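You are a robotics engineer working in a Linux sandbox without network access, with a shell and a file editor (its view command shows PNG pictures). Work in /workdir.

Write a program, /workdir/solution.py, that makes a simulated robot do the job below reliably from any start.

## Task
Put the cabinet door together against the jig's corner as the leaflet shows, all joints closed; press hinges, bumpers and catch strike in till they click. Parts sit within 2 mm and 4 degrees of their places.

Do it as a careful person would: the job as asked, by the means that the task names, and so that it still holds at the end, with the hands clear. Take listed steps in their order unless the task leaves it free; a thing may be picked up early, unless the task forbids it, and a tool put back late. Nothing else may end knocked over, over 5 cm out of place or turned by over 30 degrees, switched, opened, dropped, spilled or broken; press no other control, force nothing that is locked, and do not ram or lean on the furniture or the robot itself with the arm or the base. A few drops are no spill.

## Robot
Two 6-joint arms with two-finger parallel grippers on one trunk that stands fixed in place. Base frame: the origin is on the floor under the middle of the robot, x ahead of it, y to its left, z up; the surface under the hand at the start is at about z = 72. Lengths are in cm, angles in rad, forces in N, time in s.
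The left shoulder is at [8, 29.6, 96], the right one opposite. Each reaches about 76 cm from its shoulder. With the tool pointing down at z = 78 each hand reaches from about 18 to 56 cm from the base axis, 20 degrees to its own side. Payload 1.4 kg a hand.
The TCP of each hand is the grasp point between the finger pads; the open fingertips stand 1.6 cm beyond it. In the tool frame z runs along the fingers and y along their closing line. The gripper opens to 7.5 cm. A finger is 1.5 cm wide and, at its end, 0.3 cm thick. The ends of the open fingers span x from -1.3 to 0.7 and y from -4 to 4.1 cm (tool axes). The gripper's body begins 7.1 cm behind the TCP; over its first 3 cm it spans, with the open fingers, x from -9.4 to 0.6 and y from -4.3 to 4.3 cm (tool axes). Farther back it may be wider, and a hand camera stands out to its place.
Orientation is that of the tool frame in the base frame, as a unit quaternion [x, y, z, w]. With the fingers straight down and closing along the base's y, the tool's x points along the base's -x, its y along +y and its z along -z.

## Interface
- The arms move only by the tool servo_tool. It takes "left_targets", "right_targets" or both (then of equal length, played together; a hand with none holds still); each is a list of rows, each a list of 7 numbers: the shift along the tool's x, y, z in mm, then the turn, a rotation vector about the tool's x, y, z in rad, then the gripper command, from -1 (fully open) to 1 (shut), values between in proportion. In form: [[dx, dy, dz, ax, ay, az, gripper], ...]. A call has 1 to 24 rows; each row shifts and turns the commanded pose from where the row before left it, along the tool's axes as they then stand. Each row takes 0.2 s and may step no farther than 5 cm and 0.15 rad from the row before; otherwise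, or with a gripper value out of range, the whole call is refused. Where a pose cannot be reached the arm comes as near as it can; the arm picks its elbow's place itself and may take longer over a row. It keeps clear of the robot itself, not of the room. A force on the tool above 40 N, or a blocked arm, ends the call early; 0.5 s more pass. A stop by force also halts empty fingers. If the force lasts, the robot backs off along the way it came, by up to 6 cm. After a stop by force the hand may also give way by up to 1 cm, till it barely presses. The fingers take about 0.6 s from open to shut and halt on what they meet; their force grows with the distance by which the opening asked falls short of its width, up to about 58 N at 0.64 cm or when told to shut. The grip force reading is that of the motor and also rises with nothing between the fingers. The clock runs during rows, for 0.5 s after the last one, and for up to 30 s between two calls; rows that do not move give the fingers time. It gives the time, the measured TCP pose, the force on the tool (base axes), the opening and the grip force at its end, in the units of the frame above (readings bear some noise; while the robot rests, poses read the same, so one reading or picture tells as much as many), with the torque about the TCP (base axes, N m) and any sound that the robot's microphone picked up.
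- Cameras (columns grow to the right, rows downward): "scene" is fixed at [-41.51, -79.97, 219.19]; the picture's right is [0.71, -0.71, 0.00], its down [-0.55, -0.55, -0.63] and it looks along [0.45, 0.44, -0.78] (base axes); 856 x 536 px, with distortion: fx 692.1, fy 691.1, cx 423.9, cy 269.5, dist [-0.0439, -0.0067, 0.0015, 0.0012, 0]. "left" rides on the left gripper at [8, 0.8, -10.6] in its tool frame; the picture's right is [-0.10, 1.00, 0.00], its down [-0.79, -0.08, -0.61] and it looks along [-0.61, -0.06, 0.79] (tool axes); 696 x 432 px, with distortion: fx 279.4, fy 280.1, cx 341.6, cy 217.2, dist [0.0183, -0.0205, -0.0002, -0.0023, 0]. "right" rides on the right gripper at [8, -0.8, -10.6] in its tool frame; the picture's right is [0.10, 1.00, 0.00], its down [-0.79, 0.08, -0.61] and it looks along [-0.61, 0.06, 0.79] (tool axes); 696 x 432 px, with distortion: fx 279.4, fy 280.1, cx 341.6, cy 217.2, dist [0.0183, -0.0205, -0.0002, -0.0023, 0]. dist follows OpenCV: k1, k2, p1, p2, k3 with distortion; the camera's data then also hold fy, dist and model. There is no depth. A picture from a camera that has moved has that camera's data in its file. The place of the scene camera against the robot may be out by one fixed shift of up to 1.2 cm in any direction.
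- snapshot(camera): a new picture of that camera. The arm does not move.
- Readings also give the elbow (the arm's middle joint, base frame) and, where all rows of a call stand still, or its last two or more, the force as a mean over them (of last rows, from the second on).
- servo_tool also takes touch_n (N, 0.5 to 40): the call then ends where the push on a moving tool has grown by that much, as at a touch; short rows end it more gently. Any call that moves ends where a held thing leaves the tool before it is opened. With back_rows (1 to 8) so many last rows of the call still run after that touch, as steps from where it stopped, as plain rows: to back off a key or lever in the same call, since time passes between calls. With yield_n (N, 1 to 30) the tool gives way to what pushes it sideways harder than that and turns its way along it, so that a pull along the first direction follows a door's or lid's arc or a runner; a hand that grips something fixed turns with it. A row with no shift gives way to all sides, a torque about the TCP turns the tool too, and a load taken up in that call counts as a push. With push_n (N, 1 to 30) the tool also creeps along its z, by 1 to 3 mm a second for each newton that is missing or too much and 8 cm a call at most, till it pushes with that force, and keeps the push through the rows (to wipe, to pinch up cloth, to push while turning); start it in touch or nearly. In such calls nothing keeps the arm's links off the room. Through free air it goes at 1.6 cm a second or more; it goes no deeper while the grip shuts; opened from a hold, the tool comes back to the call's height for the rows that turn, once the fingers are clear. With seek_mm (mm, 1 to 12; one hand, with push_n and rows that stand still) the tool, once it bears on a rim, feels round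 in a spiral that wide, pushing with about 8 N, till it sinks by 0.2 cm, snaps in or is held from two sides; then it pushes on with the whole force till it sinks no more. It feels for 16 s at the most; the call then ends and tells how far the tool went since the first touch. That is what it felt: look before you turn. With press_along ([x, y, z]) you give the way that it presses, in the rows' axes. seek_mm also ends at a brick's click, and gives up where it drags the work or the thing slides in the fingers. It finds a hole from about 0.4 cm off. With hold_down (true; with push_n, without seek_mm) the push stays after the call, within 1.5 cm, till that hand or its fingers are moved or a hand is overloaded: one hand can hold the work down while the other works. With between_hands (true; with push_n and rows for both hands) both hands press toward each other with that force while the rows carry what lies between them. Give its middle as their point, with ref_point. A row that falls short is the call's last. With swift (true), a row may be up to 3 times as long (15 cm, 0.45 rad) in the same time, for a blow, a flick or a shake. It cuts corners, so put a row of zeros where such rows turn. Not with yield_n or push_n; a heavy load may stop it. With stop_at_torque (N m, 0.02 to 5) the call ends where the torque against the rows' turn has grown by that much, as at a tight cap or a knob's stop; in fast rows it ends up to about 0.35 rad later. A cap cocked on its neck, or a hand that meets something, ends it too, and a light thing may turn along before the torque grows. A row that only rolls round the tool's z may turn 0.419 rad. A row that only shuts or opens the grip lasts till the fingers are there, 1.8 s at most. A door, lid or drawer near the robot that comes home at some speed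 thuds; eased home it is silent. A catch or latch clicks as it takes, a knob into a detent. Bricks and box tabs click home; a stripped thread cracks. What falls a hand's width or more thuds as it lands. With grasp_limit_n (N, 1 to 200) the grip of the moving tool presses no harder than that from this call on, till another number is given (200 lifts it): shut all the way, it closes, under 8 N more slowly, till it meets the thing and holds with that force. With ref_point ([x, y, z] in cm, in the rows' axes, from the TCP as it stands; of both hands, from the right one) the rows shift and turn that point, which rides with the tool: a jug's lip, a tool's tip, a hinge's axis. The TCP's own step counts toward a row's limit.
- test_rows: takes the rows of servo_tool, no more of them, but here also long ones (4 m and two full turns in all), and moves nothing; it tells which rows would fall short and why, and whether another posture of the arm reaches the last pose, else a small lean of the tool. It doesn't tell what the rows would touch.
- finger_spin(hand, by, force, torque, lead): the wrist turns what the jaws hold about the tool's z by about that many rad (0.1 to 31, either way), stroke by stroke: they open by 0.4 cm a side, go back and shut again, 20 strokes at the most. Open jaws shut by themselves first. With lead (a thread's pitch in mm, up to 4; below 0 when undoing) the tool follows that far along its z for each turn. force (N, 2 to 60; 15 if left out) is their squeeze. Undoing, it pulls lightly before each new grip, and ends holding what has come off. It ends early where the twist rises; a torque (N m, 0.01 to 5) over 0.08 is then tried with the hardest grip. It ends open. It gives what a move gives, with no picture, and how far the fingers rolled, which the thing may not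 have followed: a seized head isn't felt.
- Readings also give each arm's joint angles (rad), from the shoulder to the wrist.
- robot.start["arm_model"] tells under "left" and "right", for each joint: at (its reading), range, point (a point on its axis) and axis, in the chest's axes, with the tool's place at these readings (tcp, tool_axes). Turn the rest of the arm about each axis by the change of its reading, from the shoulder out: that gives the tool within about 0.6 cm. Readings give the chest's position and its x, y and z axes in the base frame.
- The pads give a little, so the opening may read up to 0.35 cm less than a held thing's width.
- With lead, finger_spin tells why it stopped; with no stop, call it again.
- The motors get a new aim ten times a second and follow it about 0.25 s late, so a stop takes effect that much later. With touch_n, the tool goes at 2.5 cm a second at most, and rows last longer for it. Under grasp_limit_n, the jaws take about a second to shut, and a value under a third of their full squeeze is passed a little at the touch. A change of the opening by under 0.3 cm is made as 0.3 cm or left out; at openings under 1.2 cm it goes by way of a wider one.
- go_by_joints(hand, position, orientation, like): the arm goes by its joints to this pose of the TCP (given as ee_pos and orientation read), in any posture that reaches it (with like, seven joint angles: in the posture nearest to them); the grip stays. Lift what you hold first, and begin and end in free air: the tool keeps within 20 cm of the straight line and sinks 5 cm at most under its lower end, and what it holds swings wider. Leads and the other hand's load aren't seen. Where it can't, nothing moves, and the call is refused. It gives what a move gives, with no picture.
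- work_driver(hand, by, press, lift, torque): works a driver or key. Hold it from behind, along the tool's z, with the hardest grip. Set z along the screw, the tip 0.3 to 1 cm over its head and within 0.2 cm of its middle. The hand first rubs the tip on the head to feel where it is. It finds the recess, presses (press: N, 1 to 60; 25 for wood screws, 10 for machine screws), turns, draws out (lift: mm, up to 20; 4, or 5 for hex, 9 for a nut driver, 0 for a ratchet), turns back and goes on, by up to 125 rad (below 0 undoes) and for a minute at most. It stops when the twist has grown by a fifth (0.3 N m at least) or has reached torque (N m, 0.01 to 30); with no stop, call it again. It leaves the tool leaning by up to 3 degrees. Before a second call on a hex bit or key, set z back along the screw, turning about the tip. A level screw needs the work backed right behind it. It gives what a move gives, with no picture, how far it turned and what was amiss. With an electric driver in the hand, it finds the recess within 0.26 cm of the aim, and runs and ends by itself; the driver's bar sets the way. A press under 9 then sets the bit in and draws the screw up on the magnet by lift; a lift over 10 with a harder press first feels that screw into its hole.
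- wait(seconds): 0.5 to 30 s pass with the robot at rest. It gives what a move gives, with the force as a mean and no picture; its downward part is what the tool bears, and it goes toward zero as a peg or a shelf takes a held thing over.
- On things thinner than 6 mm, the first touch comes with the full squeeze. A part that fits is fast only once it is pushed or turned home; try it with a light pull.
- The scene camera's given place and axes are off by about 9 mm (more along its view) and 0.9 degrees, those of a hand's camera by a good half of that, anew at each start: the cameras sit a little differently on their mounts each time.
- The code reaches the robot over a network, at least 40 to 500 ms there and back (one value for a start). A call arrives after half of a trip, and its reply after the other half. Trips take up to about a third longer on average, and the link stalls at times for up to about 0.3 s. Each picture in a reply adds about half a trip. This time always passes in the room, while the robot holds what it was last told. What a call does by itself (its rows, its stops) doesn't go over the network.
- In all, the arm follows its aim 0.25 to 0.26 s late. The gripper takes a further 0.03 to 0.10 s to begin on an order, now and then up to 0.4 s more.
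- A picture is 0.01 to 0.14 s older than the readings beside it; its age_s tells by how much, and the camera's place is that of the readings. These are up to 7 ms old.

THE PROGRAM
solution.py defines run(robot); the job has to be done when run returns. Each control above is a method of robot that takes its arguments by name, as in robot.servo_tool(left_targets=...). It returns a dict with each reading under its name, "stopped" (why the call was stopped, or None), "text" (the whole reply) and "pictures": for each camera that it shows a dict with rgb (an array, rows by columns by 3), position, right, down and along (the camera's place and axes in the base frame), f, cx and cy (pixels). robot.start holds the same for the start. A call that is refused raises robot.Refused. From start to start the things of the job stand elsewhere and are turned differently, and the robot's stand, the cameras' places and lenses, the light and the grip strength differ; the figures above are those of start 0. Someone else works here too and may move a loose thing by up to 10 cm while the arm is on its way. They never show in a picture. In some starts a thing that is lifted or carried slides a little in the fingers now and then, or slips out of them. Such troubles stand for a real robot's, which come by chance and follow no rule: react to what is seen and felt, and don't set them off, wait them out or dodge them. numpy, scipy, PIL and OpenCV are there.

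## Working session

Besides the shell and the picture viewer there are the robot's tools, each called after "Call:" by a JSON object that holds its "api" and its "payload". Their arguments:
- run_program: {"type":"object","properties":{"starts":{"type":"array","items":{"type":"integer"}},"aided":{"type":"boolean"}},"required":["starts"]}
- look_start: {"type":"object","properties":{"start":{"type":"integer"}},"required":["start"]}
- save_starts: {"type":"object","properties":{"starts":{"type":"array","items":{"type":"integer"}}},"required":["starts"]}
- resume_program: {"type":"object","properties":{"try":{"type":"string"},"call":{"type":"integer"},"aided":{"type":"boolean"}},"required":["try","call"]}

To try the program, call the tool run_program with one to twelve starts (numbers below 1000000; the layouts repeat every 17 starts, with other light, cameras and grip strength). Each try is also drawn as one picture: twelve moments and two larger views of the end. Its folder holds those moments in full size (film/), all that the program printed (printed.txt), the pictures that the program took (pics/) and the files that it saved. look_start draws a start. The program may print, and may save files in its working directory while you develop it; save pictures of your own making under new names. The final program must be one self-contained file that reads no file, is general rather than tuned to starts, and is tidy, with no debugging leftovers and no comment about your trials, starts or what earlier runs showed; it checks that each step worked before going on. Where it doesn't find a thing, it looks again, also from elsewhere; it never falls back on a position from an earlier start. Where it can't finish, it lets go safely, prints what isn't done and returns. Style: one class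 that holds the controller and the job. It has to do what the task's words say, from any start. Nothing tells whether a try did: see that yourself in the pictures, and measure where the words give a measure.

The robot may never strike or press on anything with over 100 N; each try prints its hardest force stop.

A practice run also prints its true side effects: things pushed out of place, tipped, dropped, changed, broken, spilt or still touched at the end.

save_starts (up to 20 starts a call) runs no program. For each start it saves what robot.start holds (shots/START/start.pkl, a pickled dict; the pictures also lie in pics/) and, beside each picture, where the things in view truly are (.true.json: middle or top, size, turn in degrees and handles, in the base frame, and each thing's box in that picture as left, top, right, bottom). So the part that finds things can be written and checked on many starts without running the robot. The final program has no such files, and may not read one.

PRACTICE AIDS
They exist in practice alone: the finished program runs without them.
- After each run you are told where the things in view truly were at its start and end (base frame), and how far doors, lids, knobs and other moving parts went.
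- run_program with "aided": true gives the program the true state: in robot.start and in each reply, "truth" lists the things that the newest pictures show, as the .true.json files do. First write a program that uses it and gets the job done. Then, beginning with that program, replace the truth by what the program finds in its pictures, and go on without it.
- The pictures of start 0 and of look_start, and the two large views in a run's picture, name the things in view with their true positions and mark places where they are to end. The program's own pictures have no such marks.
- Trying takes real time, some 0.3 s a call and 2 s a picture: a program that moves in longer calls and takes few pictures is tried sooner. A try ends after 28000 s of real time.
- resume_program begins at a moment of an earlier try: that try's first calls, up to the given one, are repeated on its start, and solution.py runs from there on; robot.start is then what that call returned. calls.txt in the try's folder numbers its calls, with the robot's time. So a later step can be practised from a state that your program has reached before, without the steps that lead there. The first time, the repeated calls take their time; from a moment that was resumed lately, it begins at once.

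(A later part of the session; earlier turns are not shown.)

View /workdir/runs/002_start1/pics/000_scene.png

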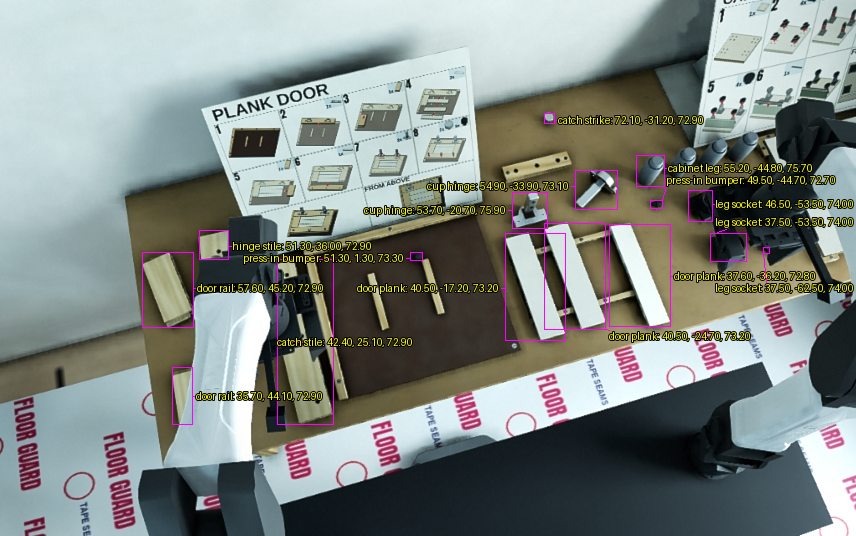

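```bash
cd /workdir; mkdir -p v; python3 -c "
import cv2, numpy as np
for k,grp in enumerate([range(0,6),range(6,12),range(12,17)]):
    ims=[cv2.imread(f'shots/{i}/pics/000_scene.png') for i in grp]
    for i,im in zip(grp,ims): cv2.putText(im,str(i),(10,30),0,1,(0,0,255),2)
    while len(ims)<6: ims.append(np.zeros_like(ims[0]))
    print([im.shape for im in ims])
    cv2.imwrite(f'v/scenes{k}.png',np.vstack([np.hstack(ims[j:j+2]) for j in (0,2,4)]))
"
python3 - <<'E'
import json,pickle
for i in range(17):
    th={}
    for c in ('scene','left','right'):
        for t in json.load(open(f'/workdir/shots/{i}/pics/000_{c}.true.json'))['things']:
            th[(t['name'],tuple(t['centre']))]=t
    d=pickle.load(open(f'/workdir/shots/{i}/start.pkl','rb'))
    print('==',i,'cam',d['pictures']['scene']['position'],d['pictures']['scene']['f'],d['pictures']['left']['f'],d['pictures']['left']['rgb'].shape,d['left_ee_pos'],d['right_ee_pos'])
    for k,t in sorted(th.items()):
        if 'leg' in t['name']: continue
        print('  ',t['name'],t['centre'],t['size'],t['yaw'],t['tilt'],{a:b for a,b in t.items() if a not in('name','centre','size','yaw','tilt','box','foot_top_z')} or '')
E
```

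```text
[(536, 856, 3), (536, 856, 3), (536, 856, 3), (536, 856, 3), (536, 856, 3), (536, 856, 3)]
[(536, 856, 3), (536, 856, 3), (536, 856, 3), (536, 856, 3), (536, 856, 3), (536, 856, 3)]
[(536, 856, 3), (536, 856, 3), (536, 856, 3), (536, 856, 3), (536, 856, 3), (536, 856, 3)]
== 0 cam [-41.51 -79.97 219.19] 692.1 279.4 (432, 696, 3) [30.92, 24.7, 98.72] [37.21, -46.19, 93.78]
   catch stile [31.5, 28.3, 72.9] [28.0, 5.5, 1.9] 0.0 0 
   catch strike [50.4, -36.7, 72.9] [1.8, 1.8, 1.8] -87.0 0 
   cup hinge [29.9, -36.6, 73.1] [6.2, 3.8, 7.8] -143.0 105 
   cup hinge [61.8, -20.2, 73.1] [6.2, 3.8, 7.8] 139.0 105 
   door plank [28.6, -12.9, 73.2] [19.4, 4.4, 0.6] -4.0 0 
   door plank [30.5, -19.7, 73.2] [19.4, 4.4, 0.6] 0.0 0 
   door plank [31.7, -27.5, 73.2] [19.4, 4.4, 0.6] 4.0 0 
   door rail [28.1, 50.5, 72.9] [5.0, 13.4, 1.9] -85.0 0 
   door rail [45.5, 49.9, 72.9] [5.0, 13.4, 1.9] -103.0 0 
   hinge stile [38.8, 39.3, 72.9] [28.0, 5.5, 1.9] 3.0 0 
   press-in bumper [46.3, -13.2, 72.7] [1.4, 1.4, 2.0] 46.0 90 
   press-in bumper [47.2, -26.2, 72.7] [1.4, 1.4, 2.0] 37.0 90 
== 1 cam [ 11.71  12.2  181.61] 642.9 279.4 (432, 696, 3) [33.75, 24.96, 93.77] [29.1, -42.04, 96.37]
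   catch stile [42.4, 25.1, 72.9] [28.0, 5.5, 1.9] 1.0 0 
   catch strike [72.1, -31.2, 72.9] [1.8, 1.8, 1.8] -58.0 0 
   cup hinge [53.7, -20.7, 75.9] [6.2, 3.8, 7.8] -89.0 0 
   cup hinge [54.9, -33.9, 73.1] [6.2, 3.8, 7.8] -153.0 105 
   door plank [37.6, -36.2, 72.8] [19.4, 4.4, 0.6] -1.0 15 
   door plank [40.5, -24.7, 73.2] [19.4, 4.4, 0.6] 0.0 0 
   door plank [40.5, -17.2, 73.2] [19.4, 4.4, 0.6] 0.0 0 
   door rail [35.7, 44.1, 72.9] [5.0, 13.4, 1.9] -91.0 0 
   door rail [57.6, 45.2, 72.9] [5.0, 13.4, 1.9] -79.0 0 
   hinge stile [51.3, 36.0, 72.9] [28.0, 5.5, 1.9] -2.0 0 
   press-in bumper [49.5, -44.7, 72.7] [1.4, 1.4, 2.0] 82.0 90 
   press-in bumper [51.3, 1.3, 73.3] [1.4, 1.4, 2.0] 81.0 90 
== 2 cam [ -4.21 -80.39 108.3 ] 692.1 279.4 (432, 696, 3) [29.07, 16.56, 100.59] [27.83, -43.86, 99.79]
   catch stile [43.4, 27.8, 72.9] [28.0, 5.5, 1.9] -1.0 0 
   catch strike [54.2, 2.8, 73.5] [1.8, 1.8, 1.8] -102.0 0 
   cup hinge [46.8, -39.9, 73.1] [6.2, 3.8, 7.8] -79.0 105 
   cup hinge [56.0, -22.8, 73.1] [6.2, 3.8, 7.8] -28.0 105 
   door plank [38.3, -24.7, 73.2] [19.4, 4.4, 0.6] -2.0 0 
   door plank [38.8, -16.7, 73.2] [19.4, 4.4, 0.6] 6.0 0 
   door plank [41.3, -31.6, 73.2] [19.4, 4.4, 0.6] 0.0 0 
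   door rail [35.1, 45.3, 72.9] [5.0, 13.4, 1.9] -87.0 0 
   door rail [65.5, 42.3, 72.9] [5.0, 13.4, 1.9] -124.0 0 
   hinge stile [42.9, 35.7, 72.9] [28.0, 5.5, 1.9] 2.0 0 
   press-in bumper [49.9, -8.3, 73.3] [1.4, 1.4, 2.0] -131.0 90 
   press-in bumper [73.9, -20.6, 72.7] [1.4, 1.4, 2.0] 70.0 90 
== 3 cam [ 16.1   16.54 179.64] 628.5 279.4 (432, 696, 3) [27.67, 18.74, 101.72] [36.73, -47.21, 93.19]
   catch stile [47.9, 26.5, 72.9] [28.0, 5.5, 1.9] 3.0 0 
   catch strike [74.0, -23.3, 72.9] [1.8, 1.8, 1.8] -67.0 0 
   cup hinge [50.2, -40.2, 73.1] [6.2, 3.8, 7.8] -87.0 105 
   cup hinge [75.8, -37.7, 73.1] [6.2, 3.8, 7.8] -41.0 105 
   door plank [44.1, -31.8, 73.2] [19.4, 4.4, 0.6] -1.0 0 
   door plank [47.7, -24.5, 73.2] [19.4, 4.4, 0.6] 1.0 0 
   door plank [52.4, -17.3, 73.2] [19.4, 4.4, 0.6] -4.0 5 
   door rail [43.9, 45.6, 72.9] [5.0, 13.4, 1.9] -95.0 0 
   door rail [63.2, 44.6, 72.9] [5.0, 13.4, 1.9] -104.0 0 
   hinge stile [52.5, 35.6, 72.9] [28.0, 5.5, 1.9] 2.0 0 
   press-in bumper [47.6, -3.1, 73.3] [1.4, 1.4, 2.0] 150.0 90 
   press-in bumper [59.4, -35.9, 72.7] [1.4, 1.4, 2.0] 161.0 90 
== 4 cam [  9.21   5.84 181.99] 673.8 279.4 (432, 696, 3) [25.42, 10.13, 101.04] [33.82, -51.68, 93.87]
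   catch stile [38.0, 22.1, 72.9] [28.0, 5.5, 1.9] -2.0 0 
   catch strike [42.0, -16.1, 73.5] [1.8, 1.8, 1.8] -56.0 0 
   cup hinge [34.6, -45.8, 73.1] [6.2, 3.8, 7.8] 81.0 105 
   cup hinge [59.1, -43.4, 73.1] [6.2, 3.8, 7.8] -97.0 105 
   door plank [34.7, -36.8, 73.2] [19.4, 4.4, 0.6] 0.0 0 
   door plank [34.8, -21.8, 73.2] [19.4, 4.4, 0.6] -1.0 0 
   door plank [44.2, -30.1, 73.0] [19.4, 4.4, 0.6] -2.0 4 
   door rail [33.3, 40.7, 72.9] [5.0, 13.4, 1.9] -83.0 0 
   door rail [52.1, 40.5, 72.9] [5.0, 13.4, 1.9] 106.0 0 
   hinge stile [43.1, 30.7, 72.9] [28.0, 5.5, 1.9] 2.0 0 
   press-in bumper [34.8, -9.0, 73.3] [1.4, 1.4, 2.0] 141.0 90 
   press-in bumper [68.4, -24.5, 72.7] [1.4, 1.4, 2.0] -149.0 90 
== 5 cam [-90.97 157.91 201.11] 692.1 279.4 (432, 696, 3) [25.08, 34.69, 93.92] [40.54, -37.61, 93.37]
   catch stile [31.2, 36.0, 72.9] [28.0, 5.5, 1.9] 177.0 0 
   cup hinge [52.6, -30.9, 73.1] [6.2, 3.8, 7.8] -86.0 105 
   cup hinge [56.7, -16.1, 73.1] [6.2, 3.8, 7.8] -161.0 105 
   door plank [29.8, -7.5, 73.2] [19.4, 4.4, 0.6] 4.0 0 
   door plank [31.9, -15.3, 73.2] [19.4, 4.4, 0.6] -4.0 0 
   door plank [32.9, -24.9, 73.2] [19.4, 4.4, 0.6] 2.0 22 
   door rail [31.5, 55.8, 72.9] [5.0, 13.4, 1.9] -94.0 0 
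   door rail [50.1, 54.7, 72.9] [5.0, 13.4, 1.9] 79.0 0 
   hinge stile [34.5, 45.0, 72.9] [28.0, 5.5, 1.9] 0.0 0 
   press-in bumper [40.5, 12.1, 73.3] [1.4, 1.4, 2.0] -69.0 90 
   press-in bumper [47.0, -16.0, 72.7] [1.4, 1.4, 2.0] 165.0 90 
== 6 cam [ -0.76 -92.5  104.38] 692.1 279.4 (432, 696, 3) [31.9, 10.32, 93.86] [36.34, -15.53, 93.79]
   catch stile [32.2, 19.9, 72.9] [28.0, 5.5, 1.9] 3.0 0 
   catch strike [28.3, -2.2, 73.5] [1.8, 1.8, 1.8] -2.0 0 
   cup hinge [53.6, -43.4, 73.1] [6.2, 3.8, 7.8] 157.0 105 
   cup hinge [60.3, -46.0, 73.1] [6.2, 3.8, 7.8] 62.0 105 
   door leaflet [58.4, 2.5, 85.3] [42.0, 19.3, 26.5] -90.0 0 
   door plank [30.0, -30.8, 73.2] [19.4, 4.4, 0.6] -1.0 0 
   door plank [31.7, -22.1, 73.2] [19.4, 4.4, 0.6] 7.0 0 
   door plank [31.8, -39.5, 73.2] [19.4, 4.4, 0.6] 9.0 0 
   door rail [31.8, 37.9, 72.9] [5.0, 13.4, 1.9] -85.0 0 
   door rail [53.0, 33.6, 72.9] [5.0, 13.4, 1.9] -26.0 0 
   hinge stile [31.1, 29.3, 72.9] [28.0, 5.5, 1.9] -179.0 0 
   press-in bumper [46.5, -37.9, 72.7] [1.4, 1.4, 2.0] -100.0 90 
   press-in bumper [58.5, -22.0, 72.7] [1.4, 1.4, 2.0] -6.0 90 
== 7 cam [-87.59 137.   210.96] 692.1 279.4 (432, 696, 3) [31.61, 10.38, 93.9] [31.82, -53.76, 93.9]
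   catch stile [37.5, 21.2, 72.9] [28.0, 5.5, 1.9] -179.0 0 
   catch strike [51.4, -28.1, 72.9] [1.8, 1.8, 1.8] -115.0 0 
   cup hinge [52.1, -35.3, 73.1] [6.2, 3.8, 7.8] 18.0 105 
   cup hinge [59.2, -45.1, 73.1] [6.2, 3.8, 7.8] 178.0 105 
   door plank [33.3, -36.6, 73.2] [19.4, 4.4, 0.6] -4.0 0 
   door plank [34.0, -21.6, 73.2] [19.4, 4.4, 0.6] 4.0 0 
   door plank [35.8, -28.9, 73.2] [19.4, 4.4, 0.6] 4.0 0 
   door rail [30.2, 39.6, 72.9] [5.0, 13.4, 1.9] -101.0 0 
   door rail [54.0, 41.6, 72.9] [5.0, 13.4, 1.9] -90.0 0 
   hinge stile [40.6, 30.8, 72.9] [28.0, 5.5, 1.9] -1.0 0 
   press-in bumper [38.7, -44.2, 72.7] [1.4, 1.4, 2.0] -24.0 90 
   press-in bumper [65.3, -31.5, 72.7] [1.4, 1.4, 2.0] -179.0 90 
== 8 cam [  6.78  17.56 180.86] 618.8 279.4 (432, 696, 3) [31.29, 24.32, 97.17] [30.03, -39.23, 96.24]
   catch stile [36.5, 36.5, 72.9] [28.0, 5.5, 1.9] -176.0 0 
   catch strike [43.3, 12.2, 73.5] [1.8, 1.8, 1.8] 123.0 0 
   cup hinge [28.9, -33.0, 73.1] [6.2, 3.8, 7.8] 158.0 105 
   cup hinge [62.9, -22.5, 73.7] [6.2, 3.8, 7.8] -109.0 93 
   door plank [33.9, -24.5, 73.2] [19.4, 4.4, 0.6] 1.0 0 
   door plank [35.4, -7.4, 73.2] [19.4, 4.4, 0.6] 7.0 0 
   door plank [36.2, -15.8, 73.2] [19.4, 4.4, 0.6] 2.0 0 
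   door rail [34.2, 54.7, 72.9] [5.0, 13.4, 1.9] -93.0 0 
   door rail [50.2, 53.4, 72.9] [5.0, 13.4, 1.9] -99.0 0 
   hinge stile [42.2, 44.6, 72.9] [28.0, 5.5, 1.9] 0.0 0 
   press-in bumper [50.3, -17.3, 72.7] [1.4, 1.4, 2.0] -133.0 90 
   press-in bumper [64.2, -12.2, 72.7] [1.4, 1.4, 2.0] 43.0 90 
== 9 cam [  3.05 -73.88 118.07] 661.1 279.4 (432, 696, 3) [33.04, 40.36, 93.83] [27.06, 3.5, 93.74]
   catch stile [37.7, 35.6, 72.9] [28.0, 5.5, 1.9] -2.0 0 
   catch strike [67.3, -20.1, 72.9] [1.8, 1.8, 1.8] -62.0 0 
   cup hinge [39.7, -31.4, 73.1] [6.2, 3.8, 7.8] 96.0 105 
   cup hinge [62.6, -27.7, 73.1] [6.2, 3.8, 7.8] -107.0 105 
   door leaflet [63.4, 17.5, 85.3] [42.0, 19.3, 26.5] -90.0 0 
   door plank [34.4, -7.0, 73.2] [19.4, 4.4, 0.6] -2.0 0 
   door plank [36.4, -21.6, 73.2] [19.4, 4.4, 0.6] -3.0 0 
   door plank [37.7, -14.6, 73.2] [19.4, 4.4, 0.6] 3.0 0 
   door rail [33.8, 55.5, 72.9] [5.0, 13.4, 1.9] -98.0 0 
   door rail [64.4, 51.9, 72.9] [5.0, 13.4, 1.9] -78.0 0 
   hinge stile [40.8, 43.7, 72.9] [28.0, 5.5, 1.9] 1.0 0 
   press-in bumper [47.7, 17.8, 73.3] [1.4, 1.4, 2.0] -167.0 90 
   press-in bumper [68.1, -15.2, 72.7] [1.4, 1.4, 2.0] -122.0 90 
== 10 cam [ -0.22   7.41 213.9 ] 692.1 279.4 (432, 696, 3) [30.78, 24.79, 101.74] [30.53, -38.68, 98.16]
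   catch stile [42.8, 40.3, 72.9] [28.0, 5.5, 1.9] 1.0 0 
   catch strike [58.1, -8.0, 72.9] [1.8, 1.8, 1.8] 46.0 0 
   cup hinge [47.0, -28.0, 73.1] [6.2, 3.8, 7.8] -10.0 105 
   cup hinge [67.0, -14.8, 73.1] [6.2, 3.8, 7.8] -151.0 105 
   door plank [38.0, -2.1, 73.2] [19.4, 4.4, 0.6] 4.0 0 
   door plank [41.3, -10.3, 73.2] [19.4, 4.4, 0.6] 0.0 0 
   door plank [42.1, -17.7, 73.2] [19.4, 4.4, 0.6] 1.0 0 
   door rail [36.5, 60.8, 72.9] [5.0, 13.4, 1.9] -86.0 0 
   door rail [54.1, 58.0, 72.9] [5.0, 13.4, 1.9] -86.0 0 
   hinge stile [44.9, 49.9, 72.9] [28.0, 5.5, 1.9] -2.0 0 
   press-in bumper [48.8, 8.5, 73.3] [1.4, 1.4, 2.0] 174.0 90 
   press-in bumper [59.9, -22.0, 72.7] [1.4, 1.4, 2.0] 166.0 90 
== 11 cam [ -9.93  75.63 151.28] 551.4 279.4 (432, 696, 3) [32.2, 34.67, 99.48] [27.04, 2.03, 93.85]
   catch stile [33.3, 42.4, 72.9] [28.0, 5.5, 1.9] 1.0 0 
   catch strike [41.1, 26.4, 73.5] [1.8, 1.8, 1.8] -163.0 0 
   cup hinge [52.5, -19.4, 73.1] [6.2, 3.8, 7.8] 109.0 105 
   cup hinge [62.9, -12.1, 73.1] [6.2, 3.8, 7.8] 101.0 105 
   door leaflet [58.4, 22.5, 85.3] [42.0, 19.3, 26.5] -90.0 0 
   door plank [29.7, -21.0, 72.9] [19.4, 4.4, 0.6] 6.0 12 
   door plank [29.7, -8.0, 73.2] [19.4, 4.4, 0.6] 7.0 0 
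   door plank [31.0, -0.7, 73.2] [19.4, 4.4, 0.6] 0.0 0 
   door rail [27.5, 59.2, 72.9] [5.0, 13.4, 1.9] -91.0 0 
   door rail [51.5, 60.2, 72.9] [5.0, 13.4, 1.9] -79.0 0 
   hinge stile [39.7, 49.9, 72.9] [28.0, 5.5, 1.9] 0.0 0 
   press-in bumper [45.7, 20.8, 73.3] [1.4, 1.4, 2.0] -127.0 90 
   press-in bumper [61.8, -19.8, 72.7] [1.4, 1.4, 2.0] -53.0 90 
== 12 cam [-17.87  67.13 139.78] 692.1 279.4 (432, 696, 3) [34.34, 25.53, 102.07] [31.53, -11.19, 98.04]
   catch stile [36.9, 29.5, 72.9] [28.0, 5.5, 1.9] -1.0 0 
   catch strike [44.3, 6.0, 73.5] [1.8, 1.8, 1.8] 123.0 0 
   cup hinge [60.5, -11.9, 73.3] [6.2, 3.8, 7.8] -149.0 103 
   cup hinge [62.0, -30.0, 73.1] [6.2, 3.8, 7.8] -175.0 105 
   door leaflet [63.4, 12.5, 85.3] [42.0, 19.3, 26.5] -90.0 0 
   door plank [34.4, -19.8, 73.2] [19.4, 4.4, 0.6] 6.0 0 
   door plank [34.8, -31.7, 72.9] [19.4, 4.4, 0.6] -11.0 4 
   door plank [42.4, -11.8, 73.2] [19.4, 4.4, 0.6] -3.0 5 
   door rail [31.5, 47.2, 72.9] [5.0, 13.4, 1.9] 89.0 0 
   door rail [53.4, 48.1, 72.9] [5.0, 13.4, 1.9] 74.0 0 
   hinge stile [43.5, 39.0, 72.9] [28.0, 5.5, 1.9] 1.0 0 
   press-in bumper [50.4, -30.3, 72.7] [1.4, 1.4, 2.0] -73.0 90 
   press-in bumper [50.5, -9.2, 72.7] [1.4, 1.4, 2.0] 89.0 90 
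== 13 cam [ 10.54   2.58 179.89] 587.4 279.4 (432, 696, 3) [31.82, 23.4, 93.79] [28.27, -43.01, 100.18]
   catch stile [37.2, 30.6, 72.9] [28.0, 5.5, 1.9] -1.0 0 
   catch strike [43.5, -40.4, 72.9] [1.8, 1.8, 1.8] 73.0 0 
   cup hinge [51.4, -19.2, 73.1] [6.2, 3.8, 7.8] 23.0 105 
   cup hinge [65.1, -30.7, 73.1] [6.2, 3.8, 7.8] -54.0 105 
   door plank [35.0, -13.4, 73.2] [19.4, 4.4, 0.6] 0.0 0 
   door plank [35.5, -19.7, 73.2] [19.4, 4.4, 0.6] 0.0 0 
   door plank [36.9, -30.6, 73.0] [19.4, 4.4, 0.6] -2.0 16 
   door rail [31.1, 47.9, 72.9] [5.0, 13.4, 1.9] -94.0 0 
   door rail [49.1, 49.0, 72.9] [5.0, 13.4, 1.9] -85.0 0 
   hinge stile [37.0, 38.8, 72.9] [28.0, 5.5, 1.9] 3.0 0 
   press-in bumper [56.2, -33.9, 72.7] [1.4, 1.4, 2.0] -99.0 90 
   press-in bumper [60.4, -18.4, 72.7] [1.4, 1.4, 2.0] -141.0 90 
== 14 cam [ 11.    30.   178.96] 604.6 279.4 (432, 696, 3) [32.73, 31.79, 96.83] [27.05, -3.95, 98.22]
   catch stile [37.4, 32.4, 72.9] [28.0, 5.5, 1.9] 1.0 0 
   catch strike [51.7, -21.9, 72.9] [1.8, 1.8, 1.8] -156.0 0 
   cup hinge [64.1, -16.4, 73.1] [6.2, 3.8, 7.8] -112.0 105 
   cup hinge [66.0, -25.9, 73.1] [6.2, 3.8, 7.8] -140.0 105 
   door leaflet [63.4, 12.5, 85.3] [42.0, 19.3, 26.5] -90.0 0 
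   door plank [37.0, -20.7, 73.2] [19.4, 4.4, 0.6] 2.0 0 
   door plank [37.7, -11.2, 73.2] [19.4, 4.4, 0.6] 4.0 0 
   door plank [38.6, -31.2, 72.8] [19.4, 4.4, 0.6] 4.0 16 
   door rail [35.0, 51.5, 72.9] [5.0, 13.4, 1.9] -92.0 0 
   door rail [59.7, 50.3, 72.9] [5.0, 13.4, 1.9] -78.0 0 
   hinge stile [37.3, 41.1, 72.9] [28.0, 5.5, 1.9] -2.0 0 
   press-in bumper [38.4, 9.9, 73.3] [1.4, 1.4, 2.0] -80.0 90 
   press-in bumper [49.0, 5.5, 73.3] [1.4, 1.4, 2.0] -125.0 90 
== 15 cam [  9.04  25.84 183.37] 601.7 279.4 (432, 696, 3) [31.45, 32.12, 93.89] [40.28, -37.99, 93.62]
   catch stile [38.1, 40.7, 72.9] [28.0, 5.5, 1.9] 6.0 0 
   catch strike [49.7, -7.3, 72.9] [1.8, 1.8, 1.8] 100.0 0 
   cup hinge [36.2, -27.6, 73.1] [6.2, 3.8, 7.8] -151.0 105 
   cup hinge [66.4, -18.9, 73.1] [6.2, 3.8, 7.8] -69.0 105 
   door plank [34.7, -17.5, 73.2] [19.4, 4.4, 0.6] 2.0 0 
   door plank [36.5, -10.5, 73.2] [19.4, 4.4, 0.6] -1.0 0 
   door plank [36.5, -3.4, 73.2] [19.4, 4.4, 0.6] 0.0 0 
   door rail [30.0, 59.5, 72.9] [5.0, 13.4, 1.9] -98.0 0 
   door rail [50.9, 60.8, 72.9] [5.0, 13.4, 1.9] 77.0 0 
   hinge stile [39.9, 51.1, 72.9] [28.0, 5.5, 1.9] 0.0 0 
   press-in bumper [34.4, 17.0, 73.3] [1.4, 1.4, 2.0] -112.0 90 
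   press-in bumper [54.0, -1.9, 72.7] [1.4, 1.4, 2.0] -46.0 90 
== 16 cam [ -4.16  90.12 118.14] 692.1 279.4 (432, 696, 3) [28.21, 17.82, 102.01] [26.35, -6.87, 100.84]
   catch stile [38.2, 31.4, 72.9] [28.0, 5.5, 1.9] -3.0 0 
   catch strike [44.2, -1.6, 73.5] [1.8, 1.8, 1.8] -160.0 0 
   cup hinge [51.0, -30.5, 73.1] [6.2, 3.8, 7.8] 121.0 105 
   cup hinge [67.4, -15.3, 73.1] [6.2, 3.8, 7.8] -12.0 105 
   door leaflet [63.4, 12.5, 85.3] [42.0, 19.3, 26.5] -90.0 0 
   door plank [32.7, -30.2, 73.1] [19.4, 4.4, 0.6] -3.0 17 
   door plank [34.9, -12.4, 73.2] [19.4, 4.4, 0.6] -6.0 0 
   door plank [35.1, -21.1, 73.2] [19.4, 4.4, 0.6] 0.0 0 
   door rail [30.7, 49.9, 72.9] [5.0, 13.4, 1.9] -101.0 0 
   door rail [61.8, 45.6, 72.9] [5.0, 13.4, 1.9] -118.0 0 
   hinge stile [38.4, 41.8, 72.9] [28.0, 5.5, 1.9] 0.0 0 
   press-in bumper [34.3, -36.8, 72.7] [1.4, 1.4, 2.0] -22.0 90 
   press-in bumper [48.9, -18.5, 72.7] [1.4, 1.4, 2.0] -41.0 90 
```

View /workdir/v/scenes0.png

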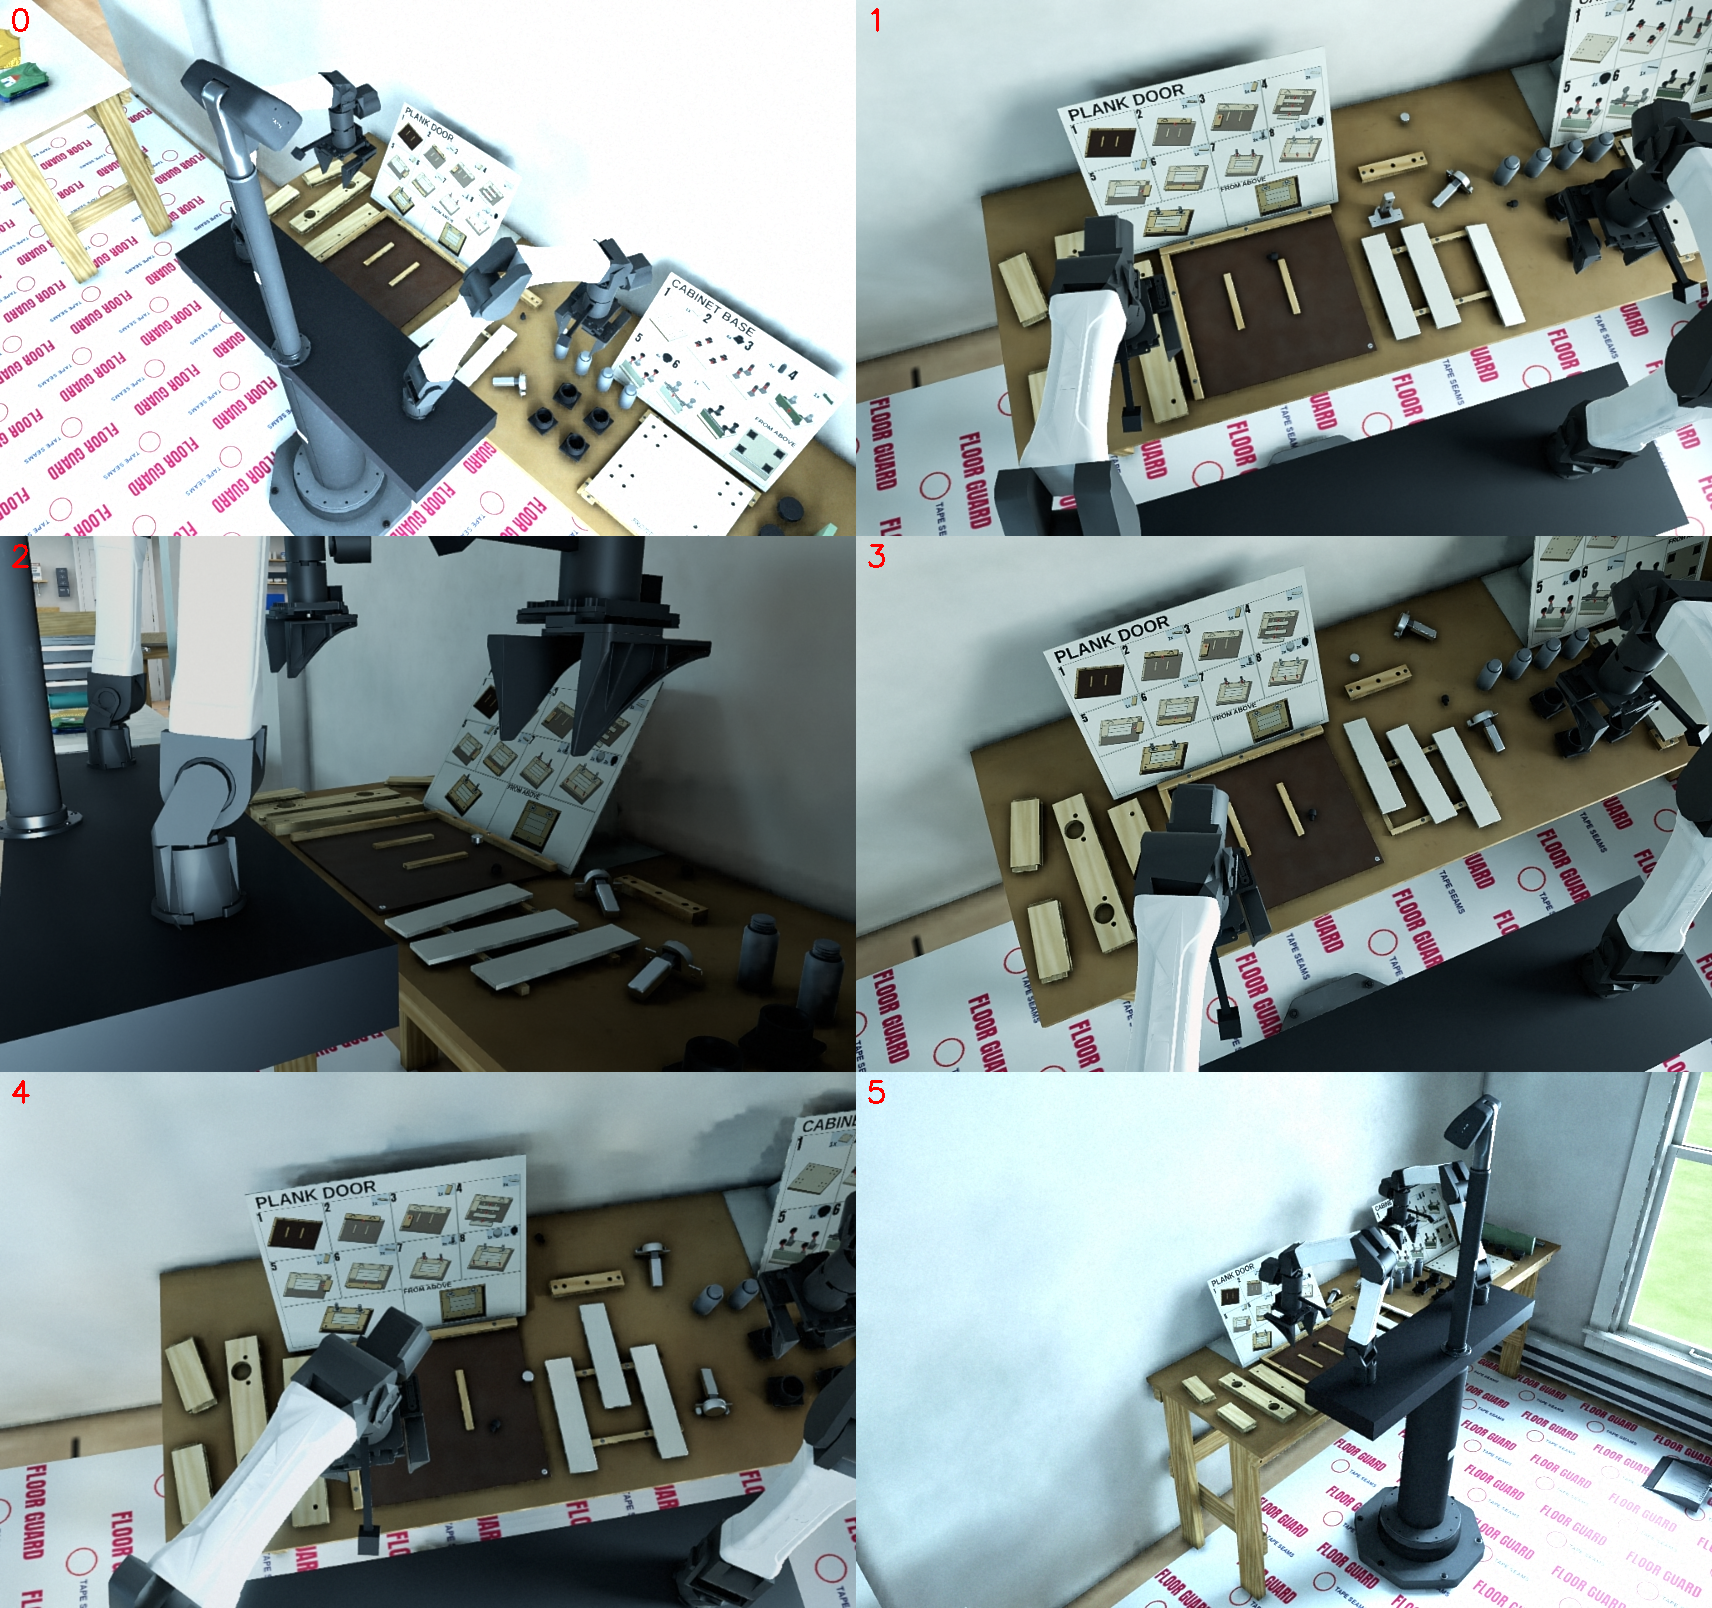

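View /workdir/v/scenes1.png

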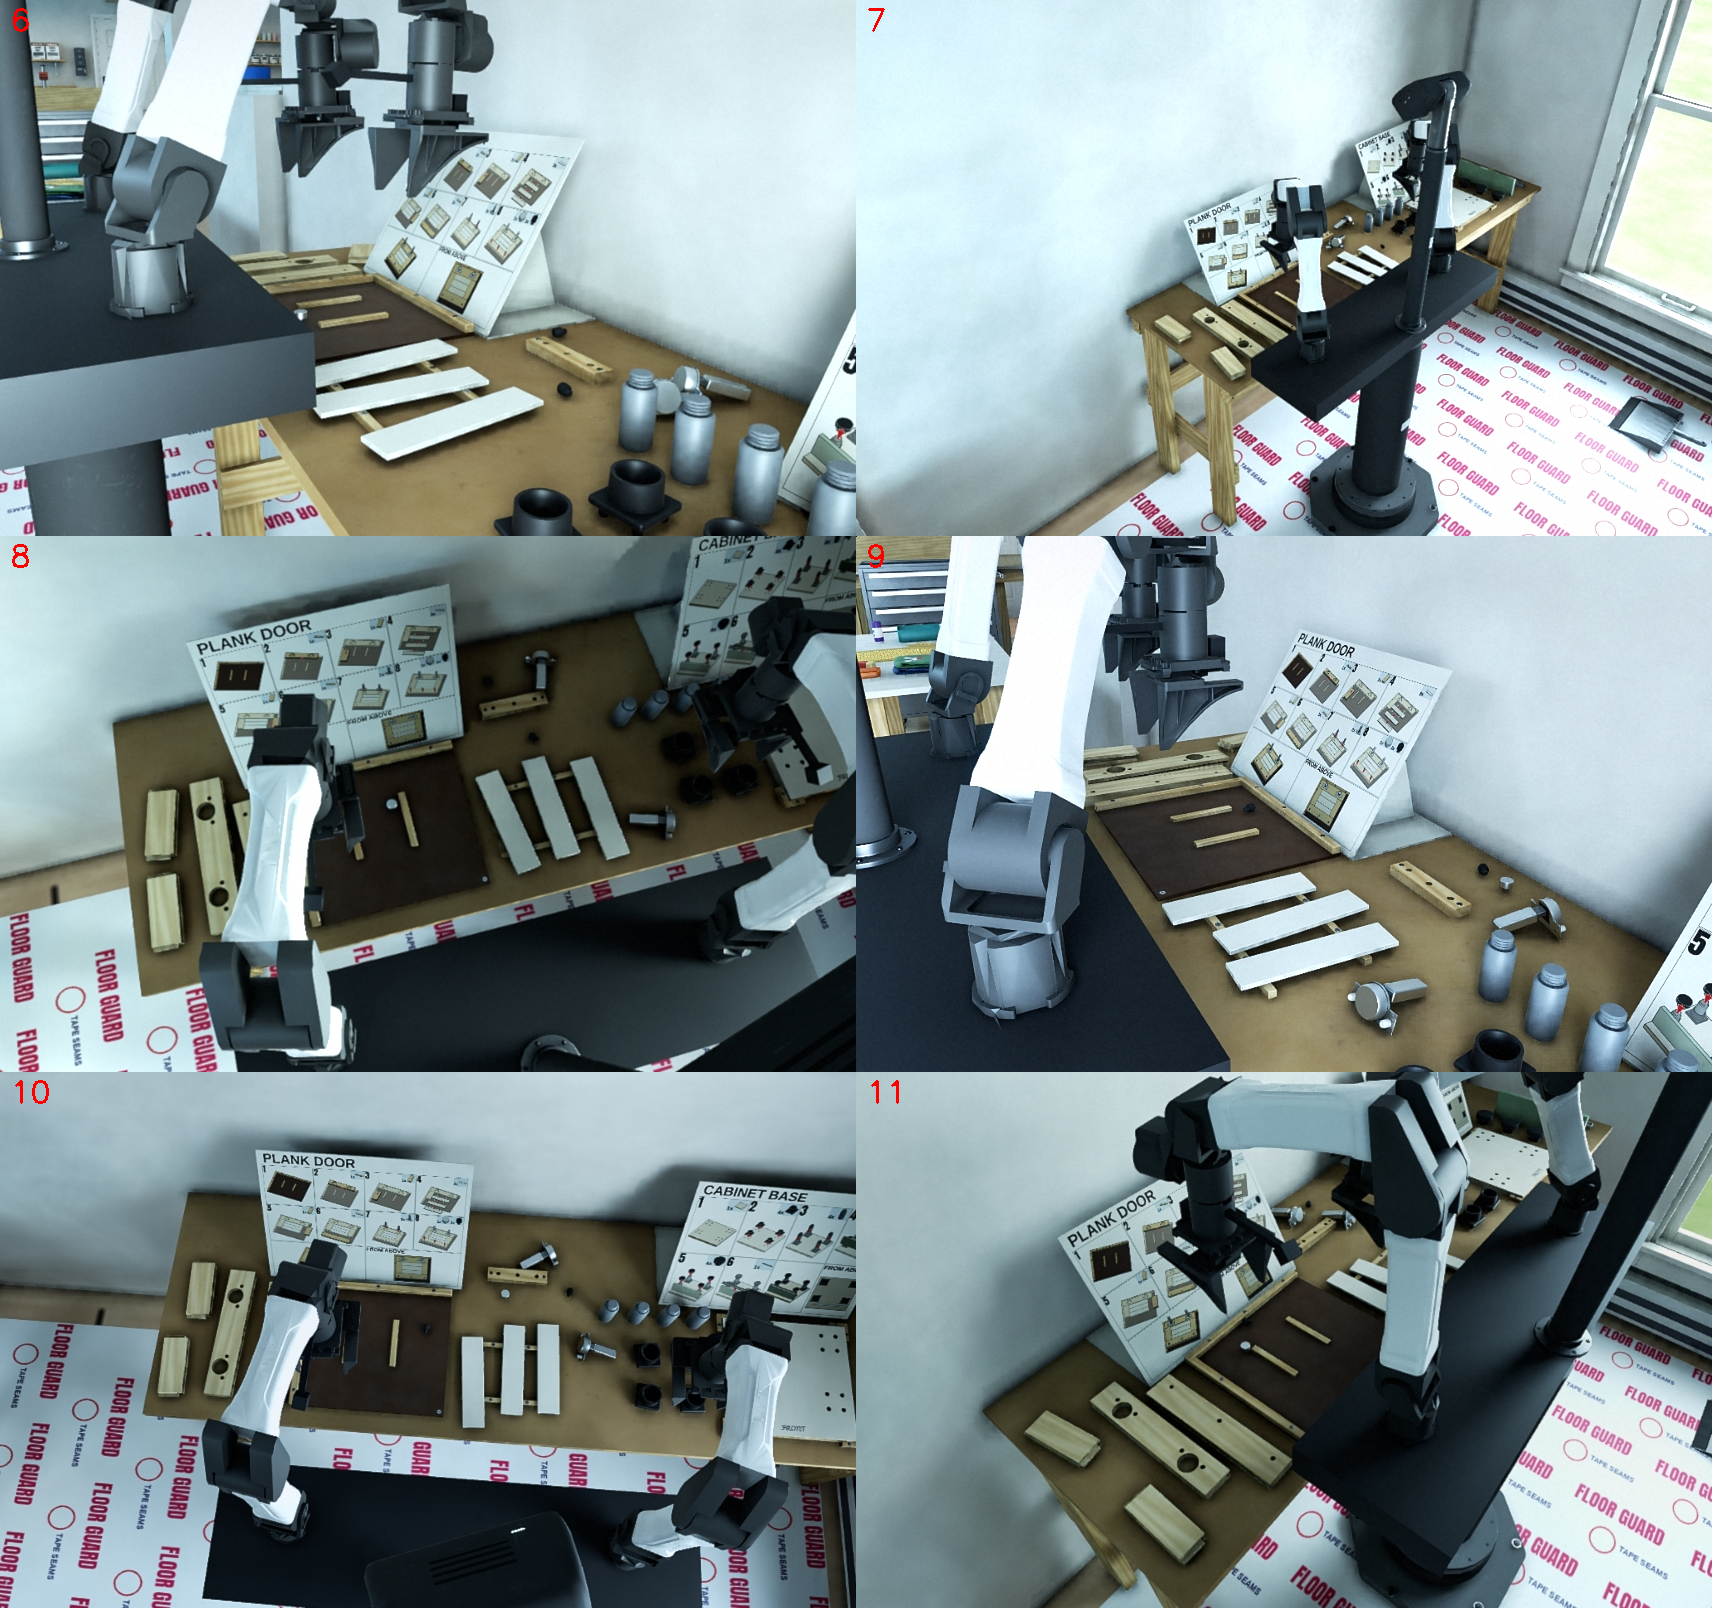

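View /workdir/v/scenes2.png

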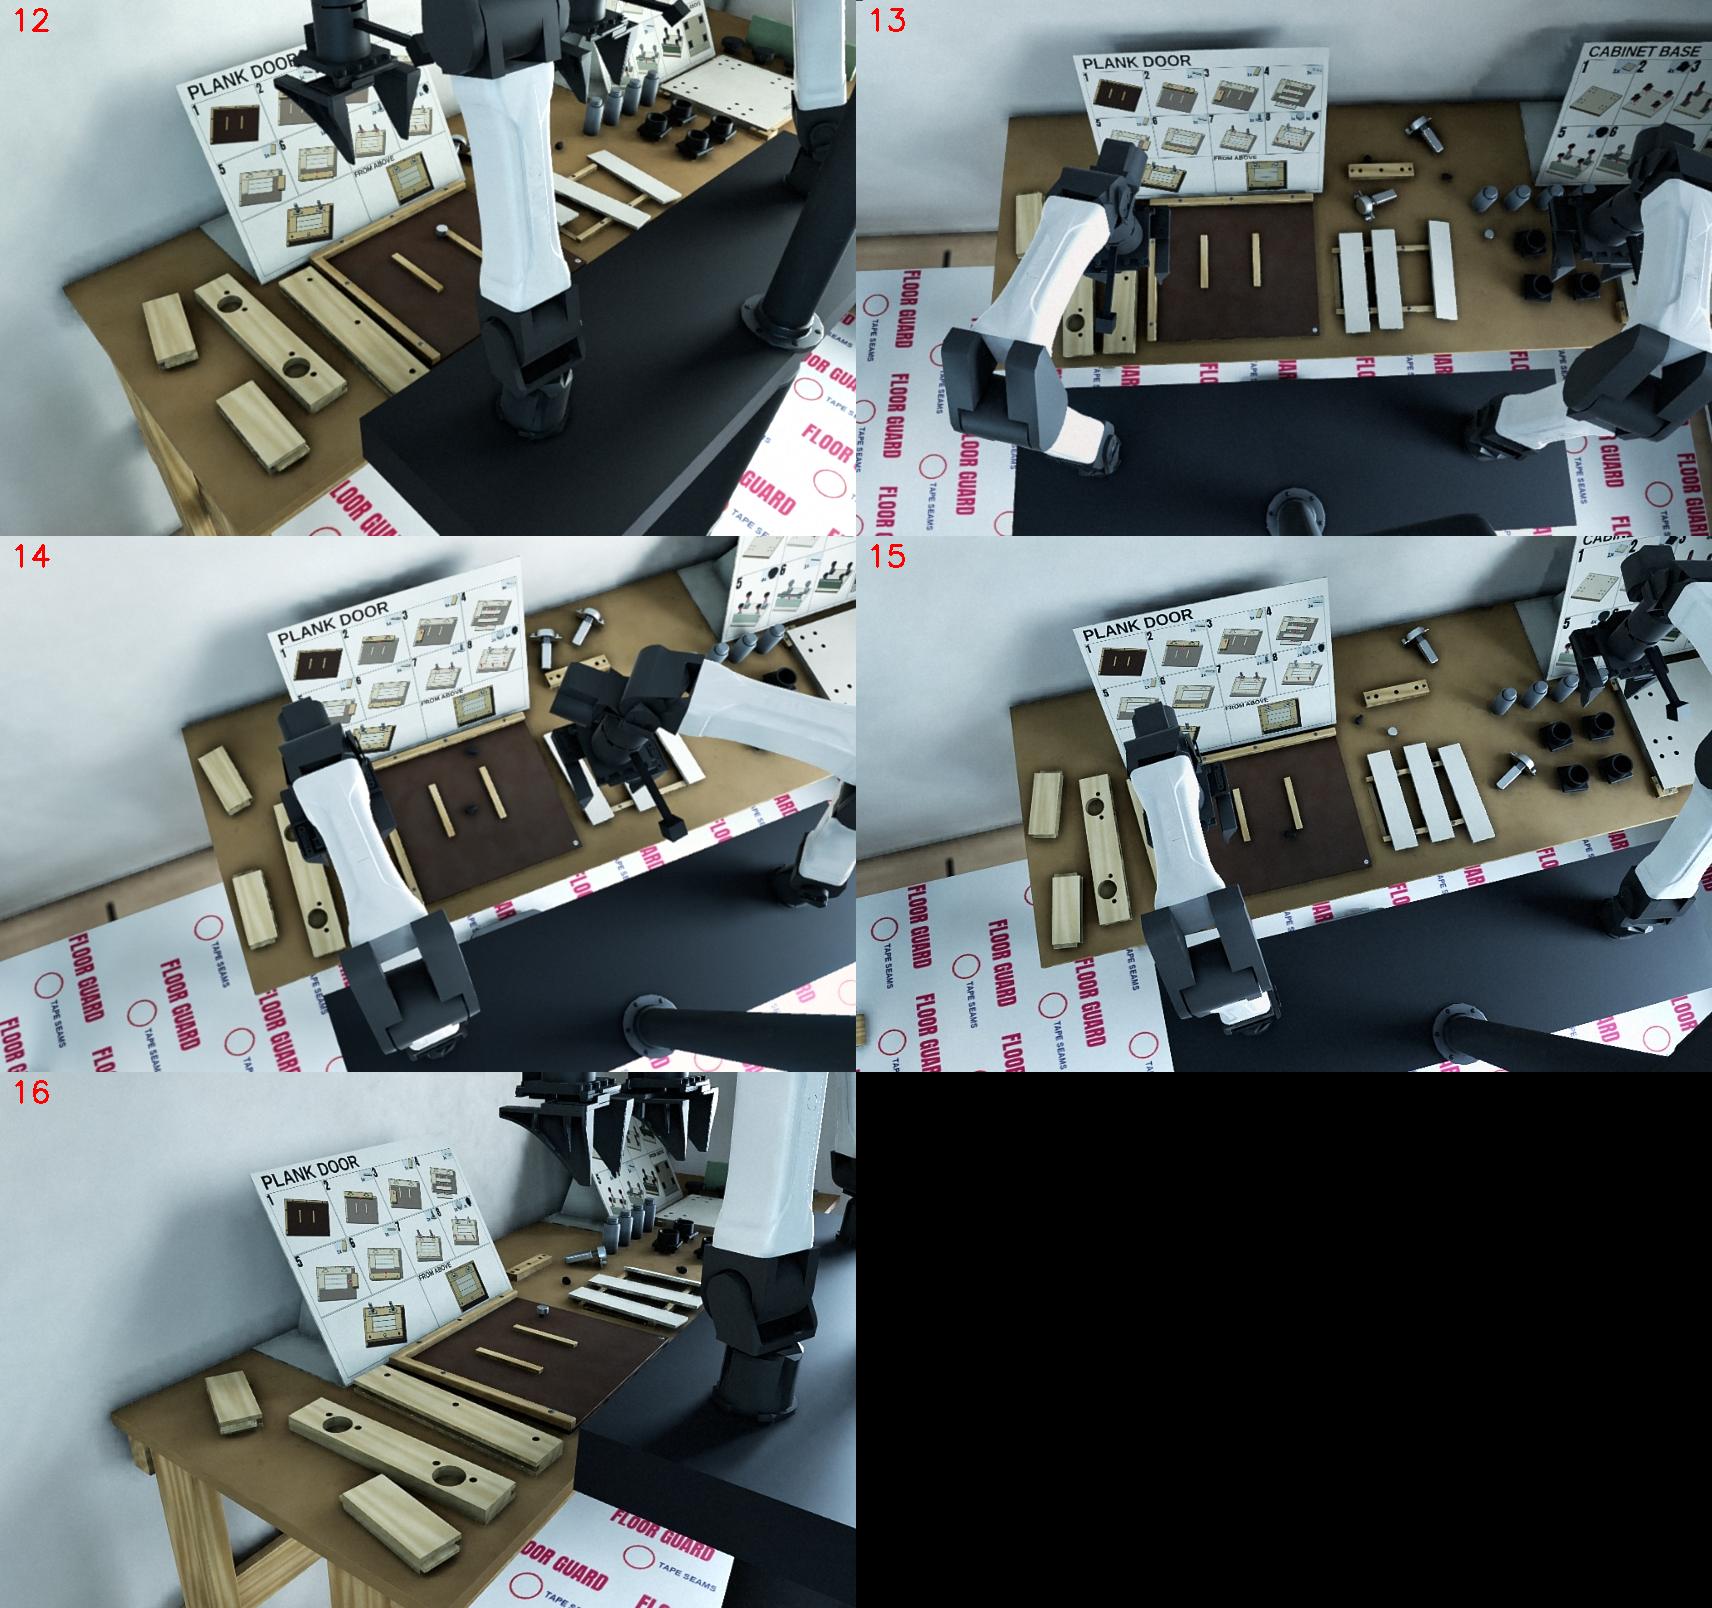

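```bash
cd /workdir; mkdir -p dev; cat > solution.py <<'E'
import numpy as np, time, os, sys
from scipy.spatial.transform import Rotation as Rot
np.set_printoptions(precision=3, suppress=True, linewidth=200)
DOWN=np.diag([-1.,1,-1])
def R_(yaw=0,pitch=0):
    return Rot.from_euler('z',yaw,degrees=True).as_matrix()@Rot.from_euler('y',-pitch,degrees=True).as_matrix()@DOWN
def run(robot):
    print(dir(robot), os.getcwd(), sys.version, os.cpu_count())
    s=robot.start
    cmd={h:(np.array(s[h+'_ee_pos']),Rot.from_quat(s[h+'_orientation']).as_matrix()) for h in('left','right')}
    def move(h,p,R,g=-1,show=False):
        p0,R0=cmd[h]; p=np.array(p,float)
        rv=Rot.from_matrix(R0.T@R).as_rotvec()
        n=int(max(np.linalg.norm(p-p0)/3,np.linalg.norm(rv)/0.12))+1
        rows=[];Rc=R0
        for i in range(n):
            rows.append(list(Rc.T@(p-p0)/n*10)+list(rv/n)+[g]); Rc=Rc@Rot.from_rotvec(rv/n).as_matrix()
        t=time.time()
        if show: print(robot.test_rows(**{h+'_targets':rows}))
        r=robot.servo_tool(**{h+'_targets':rows})
        cmd[h]=(p,R)
        Rm=Rot.from_quat(r[h+'_orientation']).as_matrix()
        print(h,'t',r['time'],'real %.1f'%(time.time()-t),'err',np.array(r[h+'_ee_pos'])-p,np.degrees(Rot.from_matrix(Rm@R.T).as_rotvec()),r['stopped'],list(r['pictures']),r[h+'_ft_force'],r[h+'_joint angles'])
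        if show: print(r['text'], list(r), type(r['pictures']))
        return r
    def snap(h):
        t=time.time(); r=robot.snapshot(camera=h); print('snap',list(r), time.time()-t)
    move('left',[40,24,100],R_(0,0),show=True)
    for y in (22,12,2):
      for x,z in ((52,99),(47,90)):
        move('left',[x,y,z],R_(0,50))
        snap('left')
    move('left',[40,24,100],R_(0,0))
    for i in range(3):
        r=robot.servo_tool(left_targets=[[0,0,0,0,0,0,-1]]); print(r['left_ee_pos'],r['time'])
    print(robot.wait(seconds=1)['text'])
E
```

```text
(no output)
```

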